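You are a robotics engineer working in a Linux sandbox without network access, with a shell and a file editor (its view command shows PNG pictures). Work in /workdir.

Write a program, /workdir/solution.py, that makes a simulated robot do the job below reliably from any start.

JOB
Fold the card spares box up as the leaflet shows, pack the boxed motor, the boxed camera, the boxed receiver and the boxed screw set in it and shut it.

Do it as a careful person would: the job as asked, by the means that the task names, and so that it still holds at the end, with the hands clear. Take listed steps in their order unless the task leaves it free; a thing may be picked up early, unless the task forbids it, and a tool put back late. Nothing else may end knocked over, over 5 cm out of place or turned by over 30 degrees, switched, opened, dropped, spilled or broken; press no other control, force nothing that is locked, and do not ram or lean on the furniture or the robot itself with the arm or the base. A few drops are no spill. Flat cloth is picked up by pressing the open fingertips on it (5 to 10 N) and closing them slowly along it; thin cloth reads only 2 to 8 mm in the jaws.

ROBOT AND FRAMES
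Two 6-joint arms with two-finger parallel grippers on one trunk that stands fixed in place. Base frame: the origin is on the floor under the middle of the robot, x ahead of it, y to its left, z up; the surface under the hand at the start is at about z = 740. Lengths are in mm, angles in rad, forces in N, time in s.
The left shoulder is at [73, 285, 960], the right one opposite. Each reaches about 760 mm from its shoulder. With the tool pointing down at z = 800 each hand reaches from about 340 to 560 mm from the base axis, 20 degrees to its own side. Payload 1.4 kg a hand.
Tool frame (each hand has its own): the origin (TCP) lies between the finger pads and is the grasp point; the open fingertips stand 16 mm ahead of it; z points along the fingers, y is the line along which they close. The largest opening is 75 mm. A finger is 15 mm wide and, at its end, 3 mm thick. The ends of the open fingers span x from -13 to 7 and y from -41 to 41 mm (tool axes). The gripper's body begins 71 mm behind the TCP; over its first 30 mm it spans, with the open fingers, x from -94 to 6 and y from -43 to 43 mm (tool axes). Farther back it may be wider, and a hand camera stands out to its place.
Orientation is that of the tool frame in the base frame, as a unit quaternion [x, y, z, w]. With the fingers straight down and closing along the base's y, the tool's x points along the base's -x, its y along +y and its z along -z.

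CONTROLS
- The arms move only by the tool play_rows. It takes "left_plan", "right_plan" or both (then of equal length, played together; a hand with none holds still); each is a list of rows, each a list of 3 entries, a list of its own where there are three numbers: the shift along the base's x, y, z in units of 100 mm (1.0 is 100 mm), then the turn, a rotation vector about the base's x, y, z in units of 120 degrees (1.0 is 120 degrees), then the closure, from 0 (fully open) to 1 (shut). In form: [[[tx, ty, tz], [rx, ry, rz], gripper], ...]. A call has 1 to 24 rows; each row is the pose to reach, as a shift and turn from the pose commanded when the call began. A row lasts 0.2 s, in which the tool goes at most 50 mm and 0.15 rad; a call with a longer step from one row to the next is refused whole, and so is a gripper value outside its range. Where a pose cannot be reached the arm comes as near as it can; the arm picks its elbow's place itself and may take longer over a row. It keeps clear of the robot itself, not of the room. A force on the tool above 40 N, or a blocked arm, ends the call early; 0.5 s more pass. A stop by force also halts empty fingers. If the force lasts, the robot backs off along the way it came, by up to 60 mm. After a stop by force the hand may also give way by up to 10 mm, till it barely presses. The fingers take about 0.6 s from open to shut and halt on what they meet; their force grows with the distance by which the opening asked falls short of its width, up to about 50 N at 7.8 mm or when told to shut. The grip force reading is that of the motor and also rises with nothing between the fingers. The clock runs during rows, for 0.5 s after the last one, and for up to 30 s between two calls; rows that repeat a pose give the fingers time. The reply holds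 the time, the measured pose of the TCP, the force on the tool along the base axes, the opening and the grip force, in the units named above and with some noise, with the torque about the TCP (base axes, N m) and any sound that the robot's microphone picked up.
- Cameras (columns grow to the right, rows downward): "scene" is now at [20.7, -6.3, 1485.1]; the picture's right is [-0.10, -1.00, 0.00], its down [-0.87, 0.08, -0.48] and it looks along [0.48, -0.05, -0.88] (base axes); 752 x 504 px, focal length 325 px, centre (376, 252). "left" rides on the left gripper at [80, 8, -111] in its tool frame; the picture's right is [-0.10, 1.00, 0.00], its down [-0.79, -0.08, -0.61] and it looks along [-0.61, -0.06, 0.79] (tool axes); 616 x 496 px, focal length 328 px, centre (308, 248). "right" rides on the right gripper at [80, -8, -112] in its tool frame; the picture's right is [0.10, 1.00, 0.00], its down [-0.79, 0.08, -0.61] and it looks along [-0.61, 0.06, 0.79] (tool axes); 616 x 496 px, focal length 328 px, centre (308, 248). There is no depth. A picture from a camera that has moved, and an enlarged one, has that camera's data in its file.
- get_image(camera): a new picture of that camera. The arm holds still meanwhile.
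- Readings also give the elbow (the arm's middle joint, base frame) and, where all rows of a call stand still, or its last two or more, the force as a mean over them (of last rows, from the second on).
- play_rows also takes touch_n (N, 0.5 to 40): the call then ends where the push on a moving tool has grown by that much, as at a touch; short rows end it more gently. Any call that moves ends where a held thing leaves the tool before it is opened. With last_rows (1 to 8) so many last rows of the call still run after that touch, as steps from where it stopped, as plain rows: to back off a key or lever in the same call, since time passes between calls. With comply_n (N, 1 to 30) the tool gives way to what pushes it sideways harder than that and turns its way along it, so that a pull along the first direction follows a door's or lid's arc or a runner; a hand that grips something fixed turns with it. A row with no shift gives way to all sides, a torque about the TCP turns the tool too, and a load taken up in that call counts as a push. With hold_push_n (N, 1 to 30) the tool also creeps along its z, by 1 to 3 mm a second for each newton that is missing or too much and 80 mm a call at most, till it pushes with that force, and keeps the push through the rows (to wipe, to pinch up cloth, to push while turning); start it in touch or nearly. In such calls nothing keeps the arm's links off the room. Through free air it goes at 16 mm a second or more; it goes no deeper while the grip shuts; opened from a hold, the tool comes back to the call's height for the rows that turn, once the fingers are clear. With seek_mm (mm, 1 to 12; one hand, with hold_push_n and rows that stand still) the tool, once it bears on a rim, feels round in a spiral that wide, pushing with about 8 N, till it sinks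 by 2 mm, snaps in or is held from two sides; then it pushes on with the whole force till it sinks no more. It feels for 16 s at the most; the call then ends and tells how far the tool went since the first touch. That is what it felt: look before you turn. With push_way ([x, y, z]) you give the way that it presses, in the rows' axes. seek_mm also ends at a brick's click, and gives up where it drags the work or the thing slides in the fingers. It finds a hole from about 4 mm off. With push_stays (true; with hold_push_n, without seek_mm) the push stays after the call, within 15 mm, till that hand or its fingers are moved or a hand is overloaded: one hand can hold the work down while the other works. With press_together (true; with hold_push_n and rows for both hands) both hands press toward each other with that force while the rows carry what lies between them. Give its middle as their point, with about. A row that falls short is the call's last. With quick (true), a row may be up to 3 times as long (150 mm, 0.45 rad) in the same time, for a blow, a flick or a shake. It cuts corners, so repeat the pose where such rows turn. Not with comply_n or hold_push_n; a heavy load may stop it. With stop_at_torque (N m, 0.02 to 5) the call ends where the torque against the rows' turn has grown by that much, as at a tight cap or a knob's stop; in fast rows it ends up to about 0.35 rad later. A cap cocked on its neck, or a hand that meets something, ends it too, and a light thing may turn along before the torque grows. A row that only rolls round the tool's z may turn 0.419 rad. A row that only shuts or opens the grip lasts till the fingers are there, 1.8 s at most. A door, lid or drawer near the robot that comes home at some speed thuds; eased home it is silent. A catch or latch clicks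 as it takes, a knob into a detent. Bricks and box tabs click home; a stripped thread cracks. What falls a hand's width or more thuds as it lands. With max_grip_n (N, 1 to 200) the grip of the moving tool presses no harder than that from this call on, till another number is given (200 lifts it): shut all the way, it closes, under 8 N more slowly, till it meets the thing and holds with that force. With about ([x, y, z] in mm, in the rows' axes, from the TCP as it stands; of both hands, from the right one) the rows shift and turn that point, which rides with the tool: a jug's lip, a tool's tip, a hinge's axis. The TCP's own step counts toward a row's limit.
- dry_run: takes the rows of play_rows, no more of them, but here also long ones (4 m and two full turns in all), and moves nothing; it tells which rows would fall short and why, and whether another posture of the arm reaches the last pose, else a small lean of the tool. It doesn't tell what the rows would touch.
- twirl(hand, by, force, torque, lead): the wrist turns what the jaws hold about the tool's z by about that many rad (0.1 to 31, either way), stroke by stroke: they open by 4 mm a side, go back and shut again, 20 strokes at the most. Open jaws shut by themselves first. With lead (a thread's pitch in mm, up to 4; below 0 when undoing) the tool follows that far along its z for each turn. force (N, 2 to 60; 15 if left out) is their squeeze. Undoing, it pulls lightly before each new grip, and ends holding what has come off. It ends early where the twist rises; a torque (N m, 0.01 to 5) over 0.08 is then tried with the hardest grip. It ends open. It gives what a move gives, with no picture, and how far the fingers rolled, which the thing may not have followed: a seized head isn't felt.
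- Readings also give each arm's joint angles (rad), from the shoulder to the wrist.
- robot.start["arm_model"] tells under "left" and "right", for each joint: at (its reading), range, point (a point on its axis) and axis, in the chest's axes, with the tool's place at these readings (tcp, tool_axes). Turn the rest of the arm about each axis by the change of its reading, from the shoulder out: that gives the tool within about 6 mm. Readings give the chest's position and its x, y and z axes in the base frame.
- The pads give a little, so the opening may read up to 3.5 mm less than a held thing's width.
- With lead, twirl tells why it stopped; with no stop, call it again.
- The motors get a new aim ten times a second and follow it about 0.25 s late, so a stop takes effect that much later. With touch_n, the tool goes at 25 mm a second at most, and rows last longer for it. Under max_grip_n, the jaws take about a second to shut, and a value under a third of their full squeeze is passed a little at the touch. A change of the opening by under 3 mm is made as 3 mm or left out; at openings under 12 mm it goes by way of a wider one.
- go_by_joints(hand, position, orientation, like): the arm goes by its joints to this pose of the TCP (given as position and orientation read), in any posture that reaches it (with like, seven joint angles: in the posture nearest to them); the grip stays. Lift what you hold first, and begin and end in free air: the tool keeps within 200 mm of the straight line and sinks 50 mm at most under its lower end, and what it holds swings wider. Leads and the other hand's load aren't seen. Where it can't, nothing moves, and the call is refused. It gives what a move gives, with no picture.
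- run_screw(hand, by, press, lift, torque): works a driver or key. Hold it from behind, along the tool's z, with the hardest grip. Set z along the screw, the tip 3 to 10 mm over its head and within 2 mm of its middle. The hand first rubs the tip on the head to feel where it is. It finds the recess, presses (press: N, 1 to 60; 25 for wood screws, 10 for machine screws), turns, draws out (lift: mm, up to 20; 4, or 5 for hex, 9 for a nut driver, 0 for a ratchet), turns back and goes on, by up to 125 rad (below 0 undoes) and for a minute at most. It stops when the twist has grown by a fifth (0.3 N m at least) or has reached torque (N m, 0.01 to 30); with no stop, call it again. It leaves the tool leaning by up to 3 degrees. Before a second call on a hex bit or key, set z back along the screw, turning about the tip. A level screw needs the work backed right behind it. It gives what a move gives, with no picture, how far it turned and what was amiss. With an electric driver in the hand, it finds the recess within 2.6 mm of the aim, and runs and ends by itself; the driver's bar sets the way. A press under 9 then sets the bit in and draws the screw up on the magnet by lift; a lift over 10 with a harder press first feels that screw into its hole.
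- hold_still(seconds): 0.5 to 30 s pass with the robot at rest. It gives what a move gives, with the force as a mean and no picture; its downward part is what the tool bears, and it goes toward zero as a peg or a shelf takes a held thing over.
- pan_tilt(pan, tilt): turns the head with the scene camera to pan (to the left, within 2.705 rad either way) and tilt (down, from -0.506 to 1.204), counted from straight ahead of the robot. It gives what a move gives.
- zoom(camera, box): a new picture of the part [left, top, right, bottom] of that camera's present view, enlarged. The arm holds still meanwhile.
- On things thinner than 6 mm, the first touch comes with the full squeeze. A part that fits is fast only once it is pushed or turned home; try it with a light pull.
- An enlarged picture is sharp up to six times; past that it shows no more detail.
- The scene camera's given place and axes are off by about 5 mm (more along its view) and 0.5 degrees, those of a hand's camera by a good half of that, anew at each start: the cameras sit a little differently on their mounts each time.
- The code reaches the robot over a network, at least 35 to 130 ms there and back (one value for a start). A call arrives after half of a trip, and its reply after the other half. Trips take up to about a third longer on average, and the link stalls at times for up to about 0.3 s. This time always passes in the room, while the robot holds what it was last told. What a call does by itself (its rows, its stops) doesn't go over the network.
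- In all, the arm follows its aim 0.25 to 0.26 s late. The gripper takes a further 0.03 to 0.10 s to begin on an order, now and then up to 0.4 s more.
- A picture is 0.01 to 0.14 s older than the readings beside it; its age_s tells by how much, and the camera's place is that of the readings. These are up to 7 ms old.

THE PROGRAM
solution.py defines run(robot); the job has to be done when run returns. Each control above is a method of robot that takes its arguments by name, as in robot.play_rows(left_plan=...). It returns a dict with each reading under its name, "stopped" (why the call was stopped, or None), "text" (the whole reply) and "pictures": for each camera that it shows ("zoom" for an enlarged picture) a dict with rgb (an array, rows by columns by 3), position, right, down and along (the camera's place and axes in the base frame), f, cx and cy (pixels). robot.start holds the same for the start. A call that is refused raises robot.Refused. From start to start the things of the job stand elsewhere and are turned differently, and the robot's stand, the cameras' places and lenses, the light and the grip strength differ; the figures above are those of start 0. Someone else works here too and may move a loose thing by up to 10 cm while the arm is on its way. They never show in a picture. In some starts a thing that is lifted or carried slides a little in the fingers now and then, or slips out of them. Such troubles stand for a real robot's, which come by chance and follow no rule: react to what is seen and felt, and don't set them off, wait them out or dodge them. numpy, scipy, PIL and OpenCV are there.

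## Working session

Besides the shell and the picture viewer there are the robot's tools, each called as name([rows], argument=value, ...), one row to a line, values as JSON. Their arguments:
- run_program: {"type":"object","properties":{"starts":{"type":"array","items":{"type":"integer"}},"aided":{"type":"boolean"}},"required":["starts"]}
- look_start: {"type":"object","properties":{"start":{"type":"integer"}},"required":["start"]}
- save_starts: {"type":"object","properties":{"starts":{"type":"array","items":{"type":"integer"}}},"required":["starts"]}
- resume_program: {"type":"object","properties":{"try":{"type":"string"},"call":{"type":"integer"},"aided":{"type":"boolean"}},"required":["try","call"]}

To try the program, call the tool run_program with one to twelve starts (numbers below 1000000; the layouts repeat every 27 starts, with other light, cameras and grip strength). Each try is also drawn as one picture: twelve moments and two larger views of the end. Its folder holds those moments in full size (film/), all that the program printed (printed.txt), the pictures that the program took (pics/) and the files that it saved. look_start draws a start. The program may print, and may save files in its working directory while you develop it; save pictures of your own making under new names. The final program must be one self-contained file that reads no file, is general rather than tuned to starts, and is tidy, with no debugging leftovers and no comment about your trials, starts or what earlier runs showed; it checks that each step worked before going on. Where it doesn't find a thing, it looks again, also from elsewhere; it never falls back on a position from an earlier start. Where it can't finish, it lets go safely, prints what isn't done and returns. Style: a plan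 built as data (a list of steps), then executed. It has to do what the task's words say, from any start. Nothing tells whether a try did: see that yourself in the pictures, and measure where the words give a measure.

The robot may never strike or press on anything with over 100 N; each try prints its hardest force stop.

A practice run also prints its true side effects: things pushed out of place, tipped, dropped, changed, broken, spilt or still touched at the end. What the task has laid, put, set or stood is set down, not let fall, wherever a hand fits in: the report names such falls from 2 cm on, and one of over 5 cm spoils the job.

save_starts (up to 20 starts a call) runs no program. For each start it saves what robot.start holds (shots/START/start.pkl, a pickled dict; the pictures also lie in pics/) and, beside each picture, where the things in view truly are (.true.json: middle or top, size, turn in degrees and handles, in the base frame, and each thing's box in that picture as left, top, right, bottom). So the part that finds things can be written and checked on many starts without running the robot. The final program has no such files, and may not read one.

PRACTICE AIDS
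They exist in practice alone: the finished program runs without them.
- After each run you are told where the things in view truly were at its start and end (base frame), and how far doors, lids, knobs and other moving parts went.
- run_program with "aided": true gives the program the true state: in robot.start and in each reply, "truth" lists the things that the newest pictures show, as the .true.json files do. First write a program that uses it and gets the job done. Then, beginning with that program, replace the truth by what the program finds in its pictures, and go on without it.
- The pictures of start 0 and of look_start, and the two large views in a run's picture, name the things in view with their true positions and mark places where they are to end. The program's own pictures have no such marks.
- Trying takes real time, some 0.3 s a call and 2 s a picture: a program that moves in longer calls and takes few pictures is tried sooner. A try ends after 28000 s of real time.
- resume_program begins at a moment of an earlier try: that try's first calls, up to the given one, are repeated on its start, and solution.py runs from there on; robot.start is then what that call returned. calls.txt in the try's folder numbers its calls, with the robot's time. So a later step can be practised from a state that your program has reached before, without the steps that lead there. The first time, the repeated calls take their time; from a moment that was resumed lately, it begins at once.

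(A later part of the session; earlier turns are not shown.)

run_program(starts=[232,236], aided=true)

```text
start 232: the program ran to its end; ended at 1194 s after 454 calls; force stops 0; side effects: none; picture: runs/085_start232/film.png
truly, at the start (base frame, mm): card spares box middle [453.0, 171.0, 741.0], turned -73.0 degrees; boxed motor middle [362.0, -69.0, 759.0], turned -96.0 degrees; card spares box inside top [454.0, 171.0, 743.0], turned -73.0 degrees; boxed camera middle [359.0, -158.0, 758.0], turned -89.0 degrees; boxed receiver middle [454.0, -74.0, 754.0], turned -96.0 degrees; boxed screw set middle [450.0, -164.0, 755.0], turned -89.0 degrees; card spares box inner wall middle [309.0, 127.0, 741.0], turned to 0.0 degrees (shut 90.0, open 0.0); card spares box wall top middle [333.0, 134.0, 741.0], turned to -0.0 degrees (shut 90.0, open 0.0); card spares box front wall middle [358.0, 142.0, 741.0], turned to -0.0 degrees (shut 90.0, open 0.0); order tray middle [406.0, -116.0, 745.0], turned -92.0 degrees; card spares box left front ear middle [321.0, 255.0, 741.0], turned to -0.0 degrees (shut 90.0, open 0.0); card spares box right front ear middle [390.0, 27.0, 741.0], turned to -0.0 degrees (shut 90.0, open 0.0); card spares box left side middle [418.0, 285.0, 741.0], turned to 0.0 degrees (shut 90.0, open 0.0); card spares box right side middle [487.0, 57.0, 741.0], turned to 0.0 degrees (shut 90.0, open 0.0); card spares box back wall middle [548.0, 199.0, 741.0], turned to -0.0 degrees (shut 90.0, open 0.0); card spares box left back ear middle [512.0, 313.0, 741.0], turned to 0.0 degrees (shut 90.0, open 0.0)
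truly, at the end (base frame, mm): card spares box middle [369.0, 142.0, 741.0], turned -80.0 degrees; card spares box inside top [371.0, 143.0, 743.0], turned -80.0 degrees; boxed receiver middle [399.0, 188.0, 753.0], turned -80.0 degrees; card spares box left lid wing middle [358.0, 234.0, 768.0], turned to 87.7 degrees (shut 90.0, open 0.0); card spares box left side middle [353.0, 237.0, 764.0], turned to 89.9 degrees (shut 90.0, open 0.0); card spares box left back ear middle [429.0, 225.0, 764.0], turned to 89.4 degrees (shut 90.0, open 0.0); card spares box wall top middle [297.0, 130.0, 786.0], turned to 94.9 degrees (shut 90.0, open 0.0); card spares box lid middle [376.0, 144.0, 785.0], turned to 93.8 degrees (shut 90.0, open 0.0); card spares box lid flap middle [304.0, 131.0, 766.0], turned to 84.2 degrees (shut 90.0, open 0.0); card spares box inner wall middle [300.0, 130.0, 764.0], turned to 85.6 degrees (shut 90.0, open 0.0); card spares box front wall middle [293.0, 129.0, 764.0], turned to 89.5 degrees (shut 90.0, open 0.0); card spares box back wall middle [446.0, 156.0, 764.0], turned to 87.2 degrees (shut 90.0, open 0.0); card spares box right front ear middle [309.0, 63.0, 764.0], turned to 89.6 degrees (shut 90.0, open 0.0); order tray middle [406.0, -116.0, 745.0], turned -92.0 degrees; card spares box right lid wing middle [390.0, 52.0, 768.0], turned to 87.7 degrees (shut 90.0, open 0.0); card spares box right back ear middle [454.0, 85.0, 764.0], turned to 89.4 degrees (shut 90.0, open 0.0)
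truly, parts that move: card spares box inner wall turns from 90 (shut) to 0 (open) degrees: 0 at the start, 0 to 108.6 on the way, 85.6 at the end; card spares box wall top turns from 90 (shut) to 0 (open) degrees: -0 at the start, -0 to 97.7 on the way, 94.9 at the end; card spares box front wall turns from 90 (shut) to 0 (open) degrees: -0 at the start, -0 to 99.2 on the way, 89.5 at the end; card spares box left front ear turns from 90 (shut) to 0 (open) degrees: -0 at the start, -21.2 to 140.7 on the way, 89.6 at the end; card spares box right front ear turns from 90 (shut) to 0 (open) degrees: -0 at the start, -26.1 to 158.4 on the way, 89.6 at the end; card spares box left side turns from 90 (shut) to 0 (open) degrees: 0 at the start, 0 to 145.3 on the way, 89.9 at the end; card spares box right side turns from 90 (shut) to 0 (open) degrees: 0 at the start, 0 to 147 on the way, 89.8 at the end; card spares box back wall turns from 90 (shut) to 0 (open) degrees: -0 at the start, -0 to 90.7 on the way, 87.2 at the end

start 236: the program ran to its end; ended at 1163 s after 443 calls; force stops 0; side effects: none; picture: runs/085_start236/film.png
truly, at the start (base frame, mm): card spares box middle [363.0, 84.0, 741.0], turned -64.0 degrees; boxed motor middle [214.0, -157.0, 759.0], turned -88.0 degrees; card spares box inside top [365.0, 85.0, 743.0], turned -64.0 degrees; boxed camera middle [224.0, -247.0, 758.0], turned -80.0 degrees; boxed receiver middle [306.0, -149.0, 754.0], turned -87.0 degrees; boxed screw set middle [316.0, -238.0, 755.0], turned -80.0 degrees; card spares box wall top middle [250.0, 30.0, 741.0], turned to -0.0 degrees (shut 90.0, open 0.0); card spares box front wall middle [274.0, 41.0, 741.0], turned to -0.0 degrees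 (shut 90.0, open 0.0); card spares box inner wall middle [227.0, 19.0, 741.0], turned to 0.0 degrees (shut 90.0, open 0.0); order tray middle [265.0, -198.0, 745.0], turned -84.0 degrees; card spares box right front ear middle [323.0, -67.0, 741.0], turned to -0.0 degrees (shut 90.0, open 0.0); card spares box left front ear middle [220.0, 147.0, 741.0], turned to -0.0 degrees (shut 90.0, open 0.0); card spares box right side middle [415.0, -23.0, 741.0], turned to 0.0 degrees (shut 90.0, open 0.0); card spares box left side middle [311.0, 192.0, 741.0], turned to 0.0 degrees (shut 90.0, open 0.0); landing pad middle [507.0, -363.0, 764.0], its own corners [[516.0, -369.0, 741.0], [433.0, -275.0, 750.0], [496.0, -312.0, 830.0], [611.0, -477.0, 741.0]], 19% lying open; card spares box back wall middle [453.0, 127.0, 741.0], turned to -0.0 degrees (shut 90.0, open 0.0)
truly, at the end (base frame, mm): card spares box middle [363.0, 70.0, 741.0], turned -90.0 degrees; card spares box inside top [365.0, 70.0, 743.0], turned -90.0 degrees; boxed receiver middle [402.0, 109.0, 753.0], turned -90.0 degrees; boxed screw set middle [400.0, 31.0, 754.0], turned -90.0 degrees; order tray middle [266.0, -197.0, 745.0], turned -84.0 degrees; card spares box left side middle [363.0, 166.0, 764.0], turned to 89.8 degrees (shut 90.0, open 0.0); card spares box left lid wing middle [368.0, 162.0, 766.0], turned to 87.9 degrees (shut 90.0, open 0.0); card spares box left front ear middle [290.0, 138.0, 764.0], turned to 89.6 degrees (shut 90.0, open 0.0); landing pad middle [507.0, -363.0, 764.0], its own corners [[516.0, -369.0, 741.0], [433.0, -275.0, 750.0], [496.0, -312.0, 830.0], [611.0, -477.0, 741.0]], 19% lying open; card spares box left back ear middle [437.0, 141.0, 764.0],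 turned to 89.4 degrees (shut 90.0, open 0.0); card spares box wall top middle [290.0, 70.0, 786.0], turned to 95.0 degrees (shut 90.0, open 0.0); card spares box lid middle [370.0, 70.0, 783.0], turned to 95.3 degrees (shut 90.0, open 0.0); card spares box front wall middle [287.0, 70.0, 764.0], turned to 89.5 degrees (shut 90.0, open 0.0); card spares box inner wall middle [293.0, 70.0, 764.0], turned to 85.5 degrees (shut 90.0, open 0.0); card spares box lid flap middle [298.0, 70.0, 762.0], turned to 82.6 degrees (shut 90.0, open 0.0); blue club t-shirt middle [542.0, 526.0, 779.0], its own corners (two of the hem, then the upper outer ends) [[547.0, 607.0, 746.0], [565.0, 531.0, 745.0], [444.0, 510.0, 745.0], [615.0, 587.0, 747.0]], the middle of its top edge [489.0, 434.0, 746.0], 17% lying open
truly, parts that move: card spares box wall top turns from 90 (shut) to 0 (open) degrees: -0 at the start, -0 to 97.9 on the way, 95 at the end; card spares box front wall turns from 90 (shut) to 0 (open) degrees: -0 at the start, -0 to 95.2 on the way, 89.5 at the end; card spares box inner wall turns from 90 (shut) to 0 (open) degrees: 0 at the start, 0 to 108.3 on the way, 85.5 at the end; card spares box right front ear turns from 90 (shut) to 0 (open) degrees: -0 at the start, -26.7 to 159.9 on the way, 89.6 at the end; card spares box left front ear turns from 90 (shut) to 0 (open) degrees: -0 at the start, -18.1 to 138.5 on the way, 89.6 at the end; card spares box right side turns from 90 (shut) to 0 (open) degrees: 0 at the start, 0 to 147.2 on the way, 89.8 at the end; card spares box left side turns from 90 (shut) to 0 (open) degrees: 0 at the start, 0 to 144.1 on the way, 89.8 at the end; card spares box back wall turns from 90 (shut) to 0 (open) degrees: -0 at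 the start, -0 to 90.6 on the way, 87.3 at the end
```

```bash
cd /workdir; mkdir -p keep/085; cp -r runs/085_* keep/085/; ls runs/084_start236/pics | wc -l; [ $(ls runs/084_start236/pics | wc -l) -lt 10 ] && cp -r keep/084/084_start236/pics runs/084_start236/; [ $(ls runs/084_start232/pics | wc -l) -lt 10 ] && cp -r keep/084/084_start232/pics runs/084_start232/; python3 dev/m.py 084_start236 3 600 407 454 469 478 487 494 510 518 250; grep -v play_rows keep/084/084_start236/calls.txt | tail -32 | tr '\n' ';'
```

```text
138
/workdir/runs/084_start236 9 (1800, 1206)
300 756.1 s hold_still;308 774.8 s zoom;315 789.9 s zoom;324 819.9 s hold_still;327 838.0 s hold_still;335 856.9 s zoom;342 871.1 s zoom;349 892.4 s hold_still;357 911.6 s zoom;358 912.3 s zoom;362 925.1 s get_image;371 949.5 s zoom;372 950.2 s zoom;373 951.5 s zoom;377 965.6 s get_image;386 989.7 s zoom;387 990.5 s zoom;388 992.6 s zoom;392 1005.9 s get_image;401 1028.8 s zoom;402 1029.5 s zoom;403 1031.5 s zoom;407 1046.9 s get_image;416 1070.7 s zoom;417 1071.9 s zoom;424 1085.8 s zoom;433 1106.3 s zoom;440 1120.6 s zoom;452 1166.0 s hold_still;455 1173.6 s zoom;460 1189.5 s hold_still;463 1196.2 s zoom;
```

View /workdir/pics/m.png

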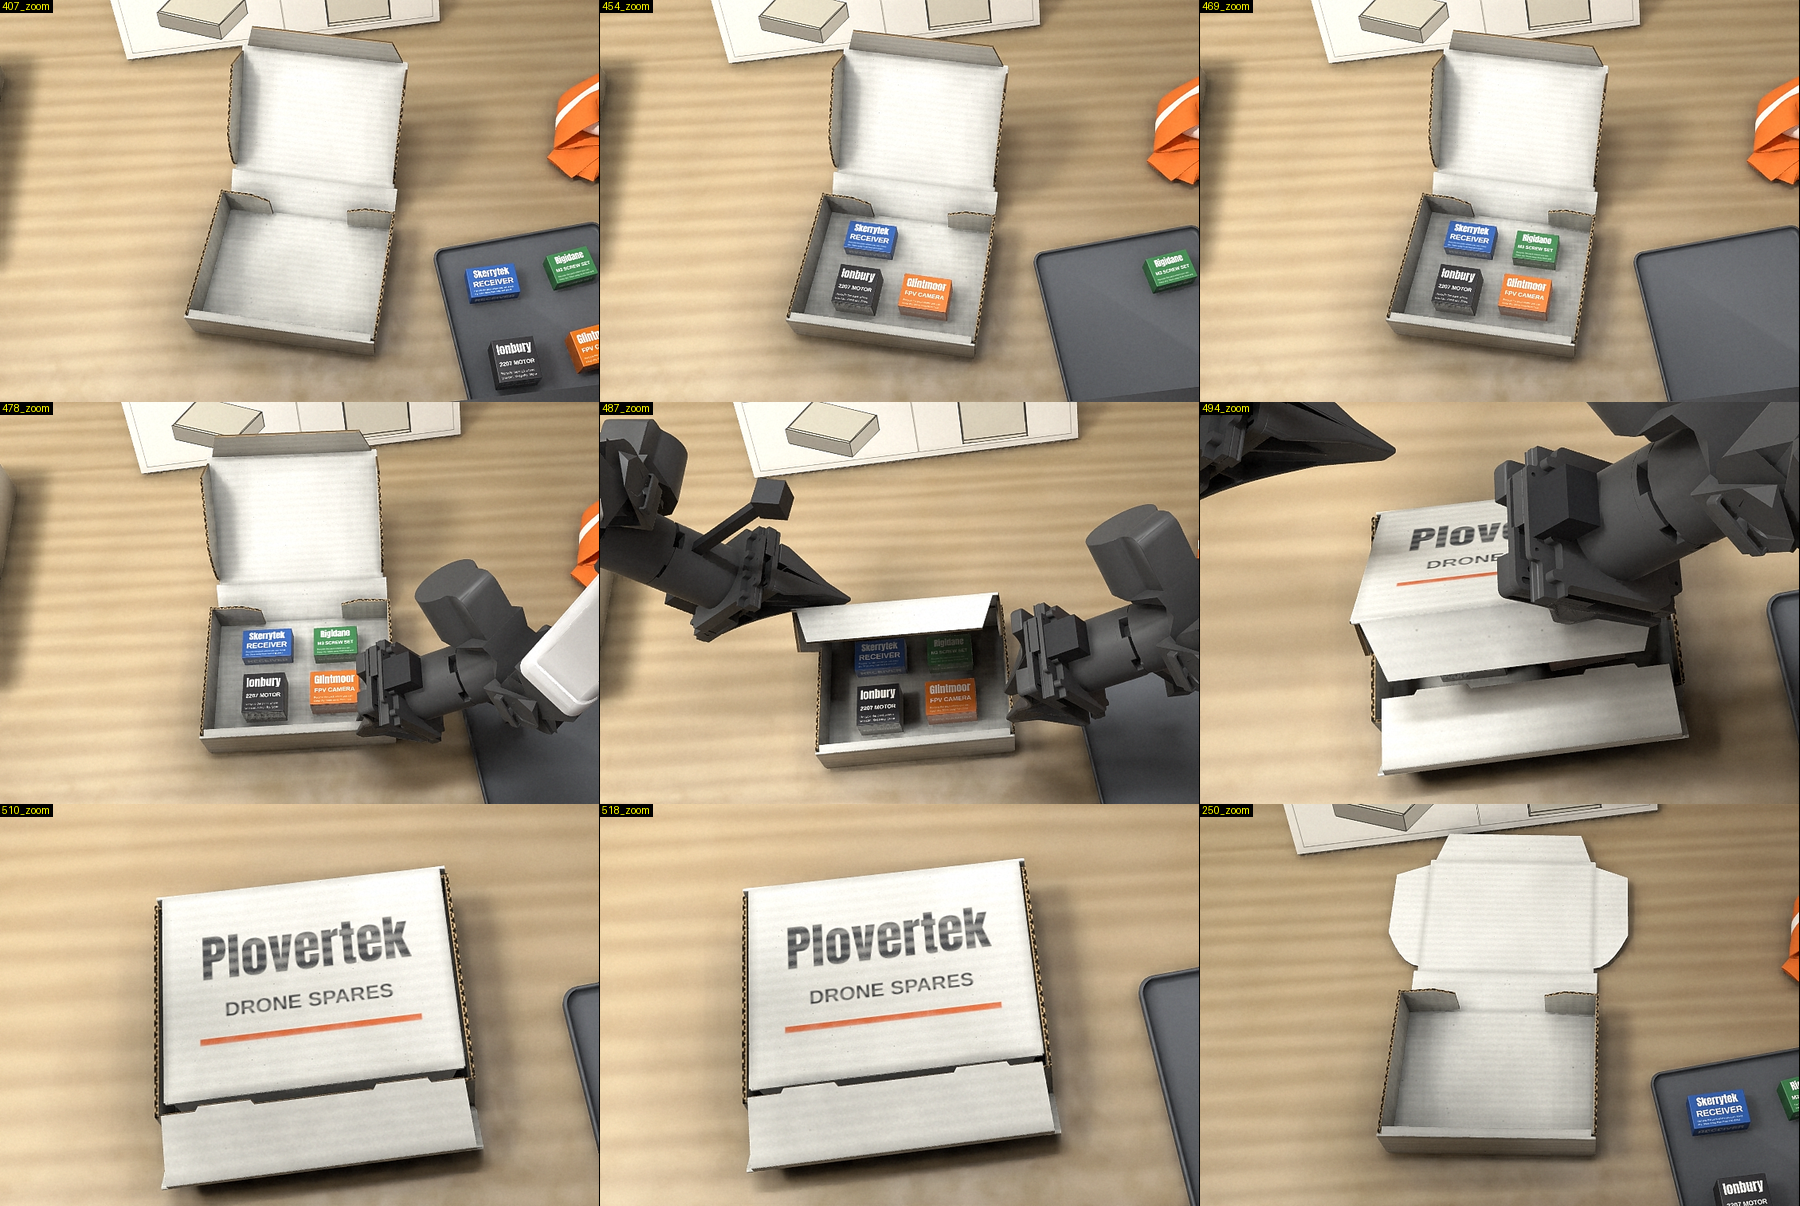

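```bash
cd /workdir; export OMP_NUM_THREADS=1 OPENBLAS_NUM_THREADS=1; ALL=1 dev/oo 085_start236 "roll the inner" 170 | head -150
```

```text
M roll the inner wall over 0
 . 189 113 L [-99 18 91] l-4,34 o49.5 F[ 2 -2 0] R [ 41 -45 0] l-2,-30 o75.1 F[ 2 1 24]
 . 190 237 L [-64 16 23] l-4,34 o29.3 F[1 1 6] R [ 41 -45 0] l-2,-30 o75.1 F[ 2 0 24]
 . 192 shut L [-67 16 23] l-2,35 o19.4 F[-5 -1 1] R [ 41 -45 0] l-2,-30 o75.1 F[ 2 1 23]
 . 193 back L [-73 16 23] l-14,36 o13.9 F[ 4 -2 2] R [ 41 -45 0] l-2,-30 o75.1 F[ 2 0 21]
 . 194 again L [-71 17 24] l-3,35 o11.2 F[-5 0 4] R [ 41 -45 0] l-2,-30 o75.1 F[ 2 1 23]
 # 197 heard: click, click
 . 197 leant L [-76 19 21] l15,34 o13.9 F[-2 1 22]
202 LOOK 382,58,-5 m0.82 err 1,-1,-0.1 F=90 top=79 in=100 B=-1 lid=2 tk=-2 L=90 lfe=90 lbe=82 lw=-1 R=90 rfe=90 rbe=91 rw=-3
M firm the left back ear 0
 . 211 ear L [54 93 9] l-13,1 o13.0 F[ 3 -1 -2] R [-38 -51 3] l1,-25 o0.0 F[-1 -1 18]
215 LOOK 381,58,-5 m0.85 err -0,-1,-0.1 lbe=88 
M raise the back wall and lid 0
222 HELD 362,48,-4 m0.80 err 0,-0,-0.1 p17/16 B=2 
 . 226 under L [189 115 7] l-12,44 o0.0 F[ 5 1 -2] R [-76 -42 -7] l-17,-42 o8.6 F[ 0 -1 7]
 . 227 32 L [185 115 10] l-14,44 o0.0 F[ 7 2 -3] R [-63 -40 -7] l0,-41 o8.6 F[-3 -3 5]
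 . 228 upright L [ 69 122 52] l-16,45 o0.0 F[ 6 3 -2] R [-68 -41 -8] l2,-41 o8.6 F[-2 -3 7]
236 LOOK 368,55,-3 m0.77 err -1,-0,-0.1 B=42 lw=2 
M fold the tuck in 0
243 HELD 326,72,42 m0.79 err -1,0,-0.4 p1/0 lw=-2 rw=0
 . 247 under tuck L [216 -57 140] l22,41 o45.5 F[ 4 -3 0] R [-75 -15 17] l0,-30 o8.6 F[-2 1 4]
 . 249 taken L [224 -58 148] l22,42 o2.2 F[-4 1 0] R [-75 -15 17] l0,-30 o8.6 F[-2 2 4]
 . 251 far L [258 -54 20] l-19,41 o2.2 F[ 1 -1 1] R [-76 -16 18] l1,-30 o8.6 F[-3 1 6]
260 LOOK 340,159,-10 m0.76 err -1,-0,-0.2 B=10 tk=58 
M fold the right wing in 0
267 HELD 351,245,-12 m0.83 err -1,0,-0.5 p2/0 
 . 271 under right wing L [ 181 -108 19] l-37,-43 o46.3 F[ 3 -4 0] R [-73 -60 33] l-1,-56 o8.6 F[ 0 -1 8]
 . 273 taken L [ 179 -109 32] l-37,-45 o2.2 F[-1 2 0] R [-74 -60 33] l-1,-56 o8.6 F[ 0 -1 8]
 . 279 far L [186 -68 16] l-38,60 o2.0 F[-4 0 4] R [-70 -56 35] l0,-56 o8.6 F[-1 -5 9]
287 LOOK 353,243,-11 m0.76 err -1,-0,-0.0 B=4 tk=55 lw=2 rw=86
M fold the left wing in 0
294 HELD 345,138,-5 m0.75 err -0,-0,0.1 p4/4 in=103 
 . 298 under left wing L [201 103 18] l-42,43 o46.3 F[ 3 1 -2] R [-77 -39 11] l-4,-39 o8.6 F[1 2 8]
 . 300 taken L [201 107 29] l-43,45 o2.3 F[ 0 -2 -2] R [-77 -39 11] l-4,-39 o8.6 F[0 3 8]
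 . 306 far L [205 74 13] l-48,-60 o2.2 F[-4 5 3] R [-71 -40 17] l1,-38 o8.6 F[-3 -4 8]
314 LOOK 347,136,-5 m0.70 err -1,-1,0.0 lw=88 
M stand the lid up again 0
321 HELD 354,61,-7 m0.77 err -1,-1,0.0 p13/12 B=7 tk=58 
 . 325 under L [191 78 5] l-12,43 o0.0 F[ 6 0 -2] R [-76 -42 0] l-13,-43 o8.6 F[0 0 8]
 . 326 32 L [178 74 19] l-12,45 o0.0 F[ 6 2 -2] R [-67 -40 -1] l-0,-42 o8.6 F[-1 0 5]
 . 327 upright L [75 86 59] l-17,44 o0.0 F[ 8 3 -1] R [-71 -40 -1] l2,-42 o8.6 F[-3 -3 8]
336 LOOK 350,62,-15 m0.69 err -0,-2,0.1 B=44 tk=52 
M pack the boxed motor 0
 sight boxed motor True uv [ -79. -244.4] hd 17 size (44, 44, 30) err [-1. -1.6] 1 z 759 tilt 0
350 LOOK 350,62,-15 m0.73 err -0,-1,-0.0 
 sight boxed motor True 1.54 uv [-19.2 37. ] hd 91 size (44, 44, 30) err [ 0.3 -0.5] 2 z 758 tilt 0
M pack the boxed camera 0
 sight boxed camera True uv [ -45.2 -328.9] hd 23 size (38, 52, 28) err [-1.3 -2. ] -1 z 758 tilt 0
365 LOOK 350,62,-15 m0.71 err -0,-1,0.0 
 sight boxed camera True 1.42 uv [-22.2 -36.9] hd 0 size (38, 52, 28) err [-0.3 -0.4] 1 z 757 tilt 0
M pack the boxed receiver 0
 sight boxed receiver True uv [ 9.4 -213.5] hd 17 size (34, 54, 20) err [-1.2 -1.3] -0 z 754 tilt 0
380 LOOK 350,62,-15 m0.70 err -0,-1,0.0 
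 sight boxed receiver True 1.35 uv [38.1 39.9] hd 0 size (34, 54, 20) err [-0.5 -0.3] -0 z 753 tilt 0
M pack the boxed screw set 0
 sight boxed screw set True uv [ 41.1 -297.9] hd 24 size (34, 48, 22) err [-0.9 -1.9] -0 z 755 tilt 0
395 LOOK 350,62,-15 m0.70 err -0,-1,0.0 rbe=87 
 sight boxed screw set True 1.50 uv [ 36.7 -38.5] hd -1 size (34, 48, 22) err [-0.7 -0.9] -1 z 754 tilt 0
M shut the lid 0
403 HELD 367,73,-3 m0.79 err -0,-1,0.2 p-0/0 top=76 B=41 lid=-1 tk=55 
 . 409 120 L [ 23 49 147] l1,40 o0.0 F[4 1 0] R [-77 -61 37] l3,-56 o8.6 F[-1 -2 6]
412 HELD 362,74,-1 m0.66 err -0,-1,-0.4 p1/0 B=90 lid=28 rbe=90 
M leant
 . 415 above L [ 28 46 145] l2,40 o0.0 F[4 2 0] R [ 8 -29 206] l2,-44 o29.5 F[ 0 -1 2]
 . 416 astride L [ 26 46 145] l3,40 o0.0 F[3 0 0] R [ -7 -31 167] l2,-43 o29.7 F[3 1 2]
 . 418 alone L [ 29 58 184] l3,41 o0.0 F[ 0 -1 -2] R [-48 -32 121] l-5,-43 o23.8 F[1 2 2]
419 HELD 360,73,0 m0.84 err -2,-1,-0.1 p-0/0 lid=57 tk=66(54!) 
 . 424 backed L [34 -3 77] l27,41 o74.2 F[-1 -1 8] R [-47 -34 122] l-5,-43 o20.9 F[ 1 2 -1]
 . 425 held L [34 -3 75] l27,41 o74.2 F[0 0 9] R [-44 -28 140] l-6,-44 o20.9 F[ 0 0 -2]
M low
 . 426 before L [35 -3 75] l27,41 o74.2 F[0 0 9] R [-107 5 89] l0,-38 o0.0 F[ 0 -1 2]
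 . 427 sweep L [32 -4 75] l28,41 o74.2 F[ 2 -1 12] R [-62 7 64] l-15,-39 o0.0 F[-3 1 1]
 . 428 in L [26 -3 54] l7,30 o74.3 F[ 3 1 17] R [-66 5 57] l-24,-40 o0.0 F[-1 0 0]
 . 429 off L [29 -3 54] l6,30 o74.2 F[-4 1 14] R [-96 -12 78] l-24,-40 o0.0 F[ 1 2 -2]
 . 430 home L [27 -3 48] l0,30 o74.2 F[-2 0 16] R [-97 -13 77] l-24,-40 o0.0 F[ 1 3 -2]
434 LOOK 363,73,0 m0.83 err 1,-0,0.1 lid=95 tk=85 
M press the front wall home 0
 . 439 pressed L [-76 63 49] l11,29 o6.5 F[ 0 3 28] R [-77 -65 45] l11,-29 o6.3 F[ 0 0 24]
442 LOOK 363,72,0 m0.85 err 0,-1,0.3 top=95(80!) in=86(100!) 
LEFT []
M end
```

```bash
cd /workdir; python3 dev/m.py 084_start236 2 900 478 487 494 f09 f10 f11; ls runs/084_start236/film; sed -n 415,445p keep/084/084_start236/calls.txt | tr '\n' ';'
```

```text
/workdir/runs/084_start236 6 (1800, 1686)
00_0s.png
01_44s.png
02_89s.png
03_136s.png
04_205s.png
05_293s.png
06_367s.png
07_509s.png
08_702s.png
09_871s.png
10_1022s.png
11_1196s.png
415 1070.6 s play_rows;416 1070.7 s zoom;417 1071.9 s zoom;418 1074.7 s play_rows;419 1078.5 s play_rows;420 1080.5 s play_rows;421 1081.8 s play_rows;422 1083.6 s play_rows;423 1085.8 s play_rows;424 1085.8 s zoom;425 1087.2 s play_rows;426 1092.0 s play_rows;427 1094.0 s play_rows;428 1095.8 s play_rows;429 1101.2 s play_rows;430 1102.8 s play_rows;431 1103.8 s play_rows;432 1106.2 s play_rows;433 1106.3 s zoom;434 1110.2 s play_rows;435 1112.1 s play_rows;436 1114.1 s play_rows;437 1116.3 s play_rows;438 1117.7 s play_rows;439 1120.5 s play_rows;440 1120.6 s zoom;441 1122.8 s play_rows;442 1128.2 s play_rows;443 1130.2 s play_rows;444 1131.6 s play_rows;445 1133.8 s play_rows;
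```

View /workdir/pics/m.png

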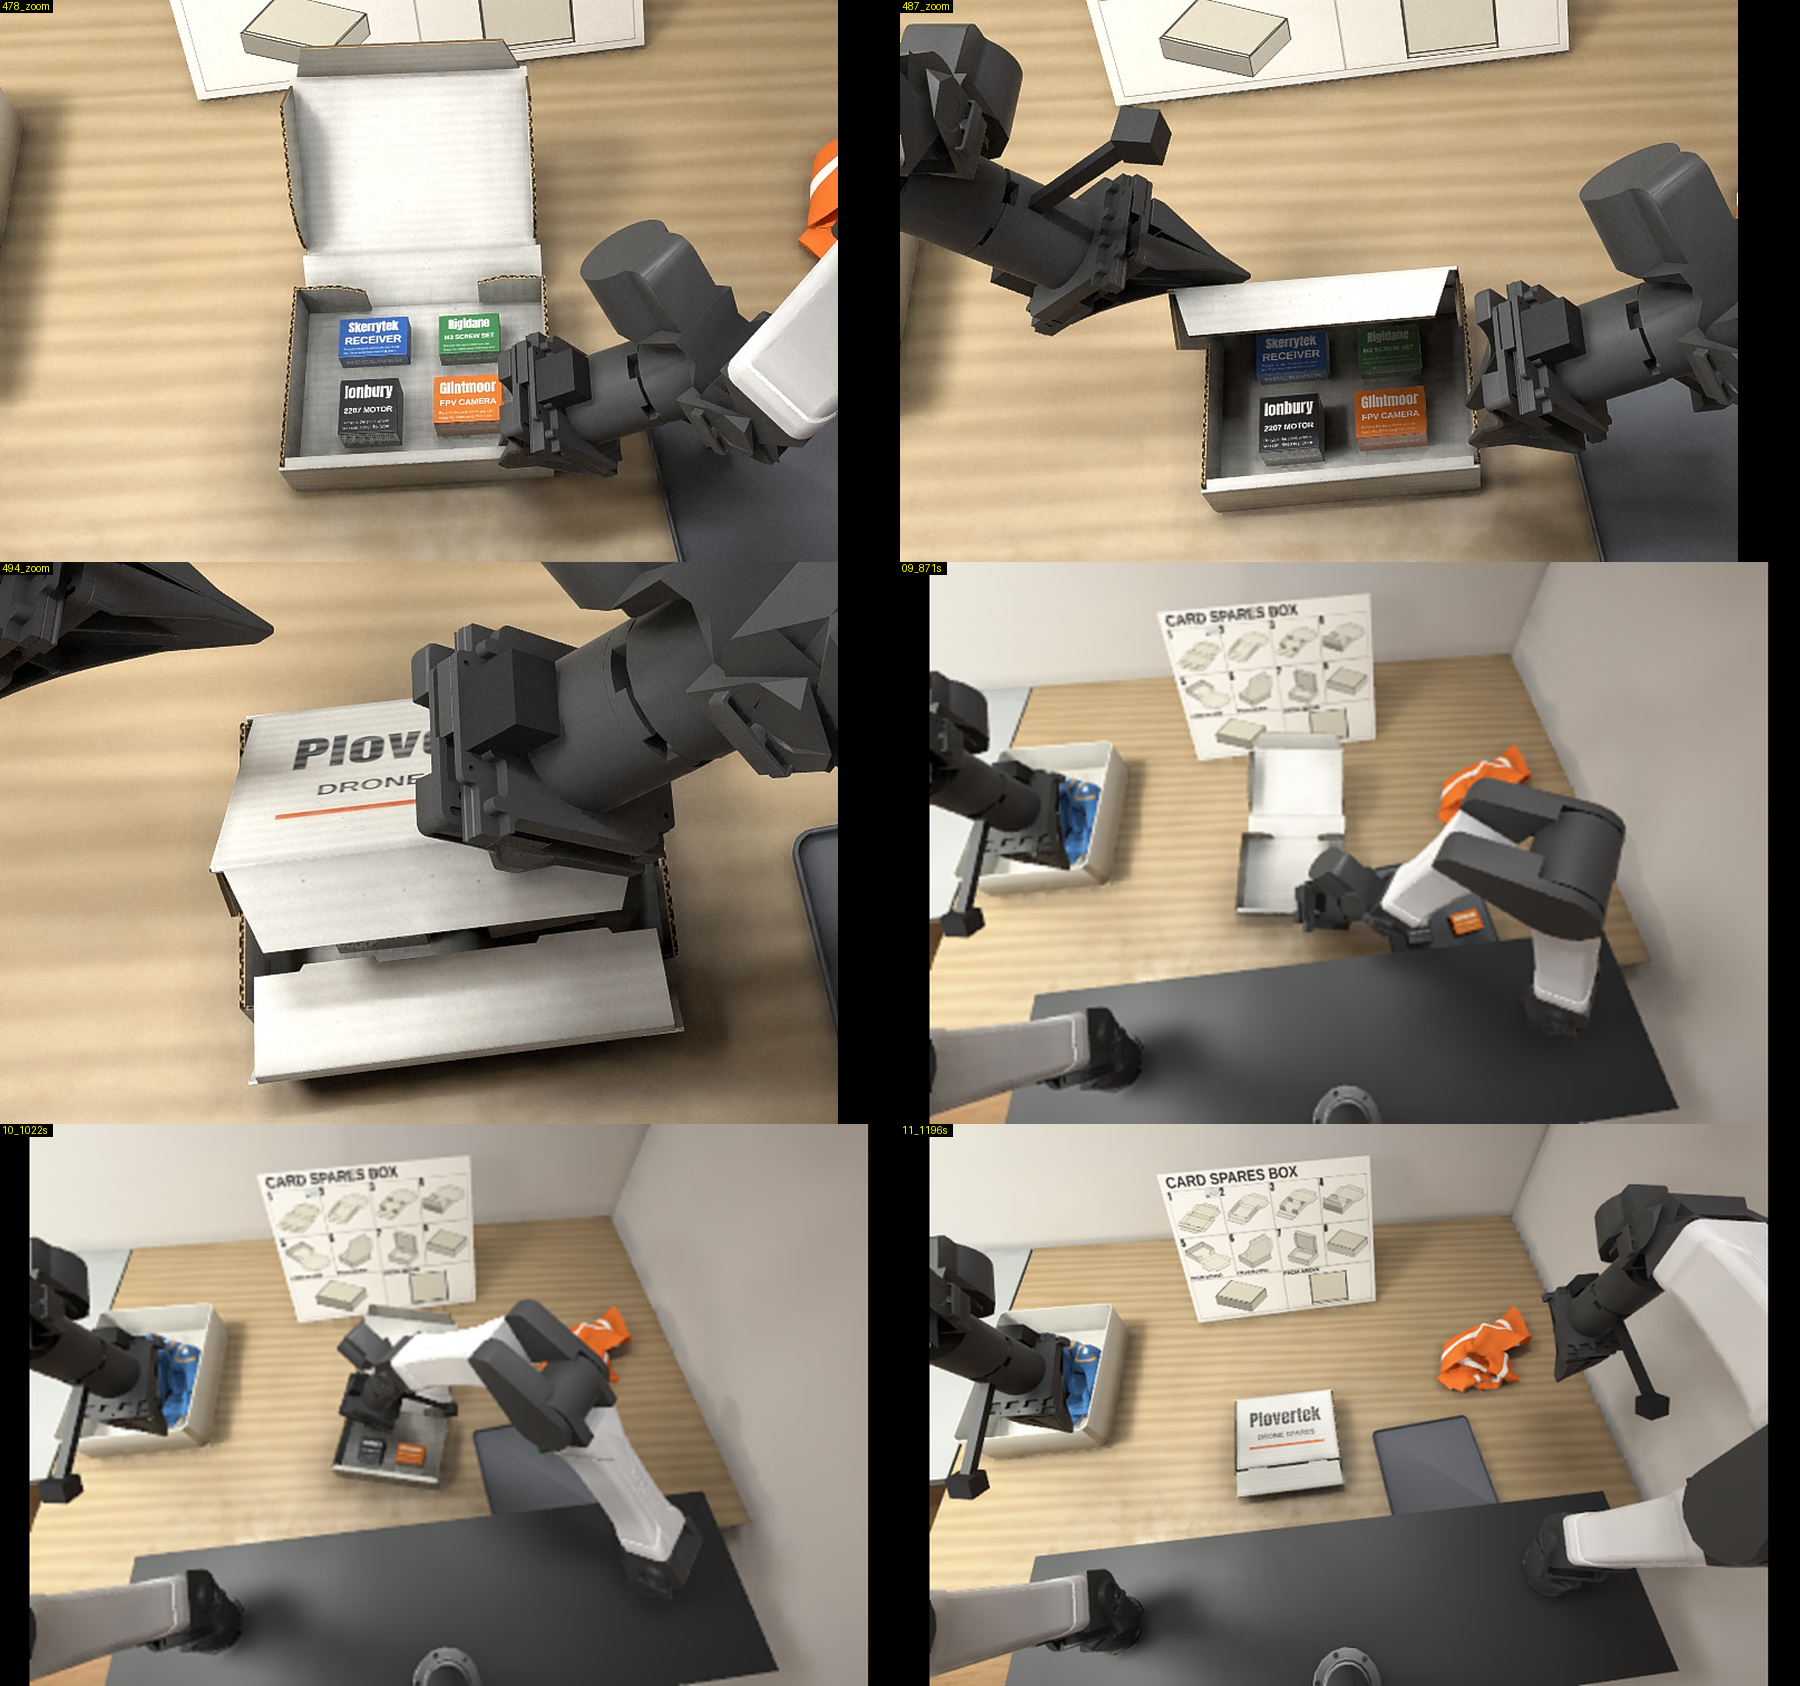

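```bash
cd /workdir; ls runs/084_start232/pics | grep png | tail -42 | tr '\n' ' '; python3 dev/m.py 084_start232 3 600 380-430; grep -v play_rows keep/084/084_start232/calls.txt | tail -40 | tr '\n' ';'; sed -n 345,375p keep/084/084_start232/calls.txt | tr '\n' ';'
```

```text
208_zoom.png 217_zoom.png 240_zoom.png 254_zoom.png 268_zoom.png 275_zoom.png 290_zoom.png 298_zoom.png 316_zoom.png 323_zoom.png 345_zoom.png 352_zoom.png 374_zoom.png 381_zoom.png 397_zoom.png 398_zoom.png 402_right.png 412_zoom.png 413_zoom.png 414_zoom.png 415_zoom.png 416_zoom.png 420_right.png 430_zoom.png 431_zoom.png 432_zoom.png 436_right.png 447_zoom.png 448_zoom.png 449_zoom.png 453_right.png 456_zoom.png 470_zoom.png 474_right.png 484_zoom.png 485_zoom.png 486_zoom.png 491_right.png 501_zoom.png 505_right.png 516_zoom.png 517_zoom.png /workdir/runs/084_start232 11 (1800, 1608)
254 643.3 s zoom;271 683.0 s zoom;278 696.6 s zoom;287 726.6 s hold_still;290 744.8 s hold_still;298 763.8 s zoom;305 778.6 s zoom;314 808.7 s hold_still;317 826.9 s hold_still;325 845.8 s zoom;332 860.0 s zoom;339 881.7 s hold_still;347 900.9 s zoom;348 901.6 s zoom;352 913.6 s get_image;361 936.4 s zoom;362 937.2 s zoom;363 937.5 s zoom;364 938.4 s zoom;365 940.0 s zoom;369 953.7 s get_image;378 979.6 s zoom;379 980.5 s zoom;380 982.0 s zoom;384 995.9 s get_image;394 1024.0 s zoom;395 1024.7 s zoom;396 1026.7 s zoom;400 1041.7 s get_image;403 1050.7 s zoom;416 1089.2 s zoom;420 1102.3 s get_image;430 1129.9 s zoom;431 1130.7 s zoom;432 1132.8 s zoom;436 1147.3 s get_image;446 1173.2 s zoom;450 1188.5 s get_image;460 1216.3 s zoom;461 1217.4 s zoom;345 896.8 s play_rows;346 900.8 s play_rows;347 900.9 s zoom;348 901.6 s zoom;349 907.7 s play_rows;350 911.5 s play_rows;351 913.5 s play_rows;352 913.6 s get_image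;353 916.3 s play_rows;354 920.1 s play_rows;355 921.9 s play_rows;356 926.7 s play_rows;357 929.3 s play_rows;358 930.9 s play_rows;359 932.5 s play_rows;360 936.3 s play_rows;361 936.4 s zoom;362 937.2 s zoom;363 937.5 s zoom;364 938.4 s zoom;365 940.0 s zoom;366 947.8 s play_rows;367 951.6 s play_rows;368 953.6 s play_rows;369 953.7 s get_image;370 956.4 s play_rows;371 960.2 s play_rows;372 962.0 s play_rows;373 966.4 s play_rows;374 970.6 s play_rows;375 972.5 s play_rows;
```

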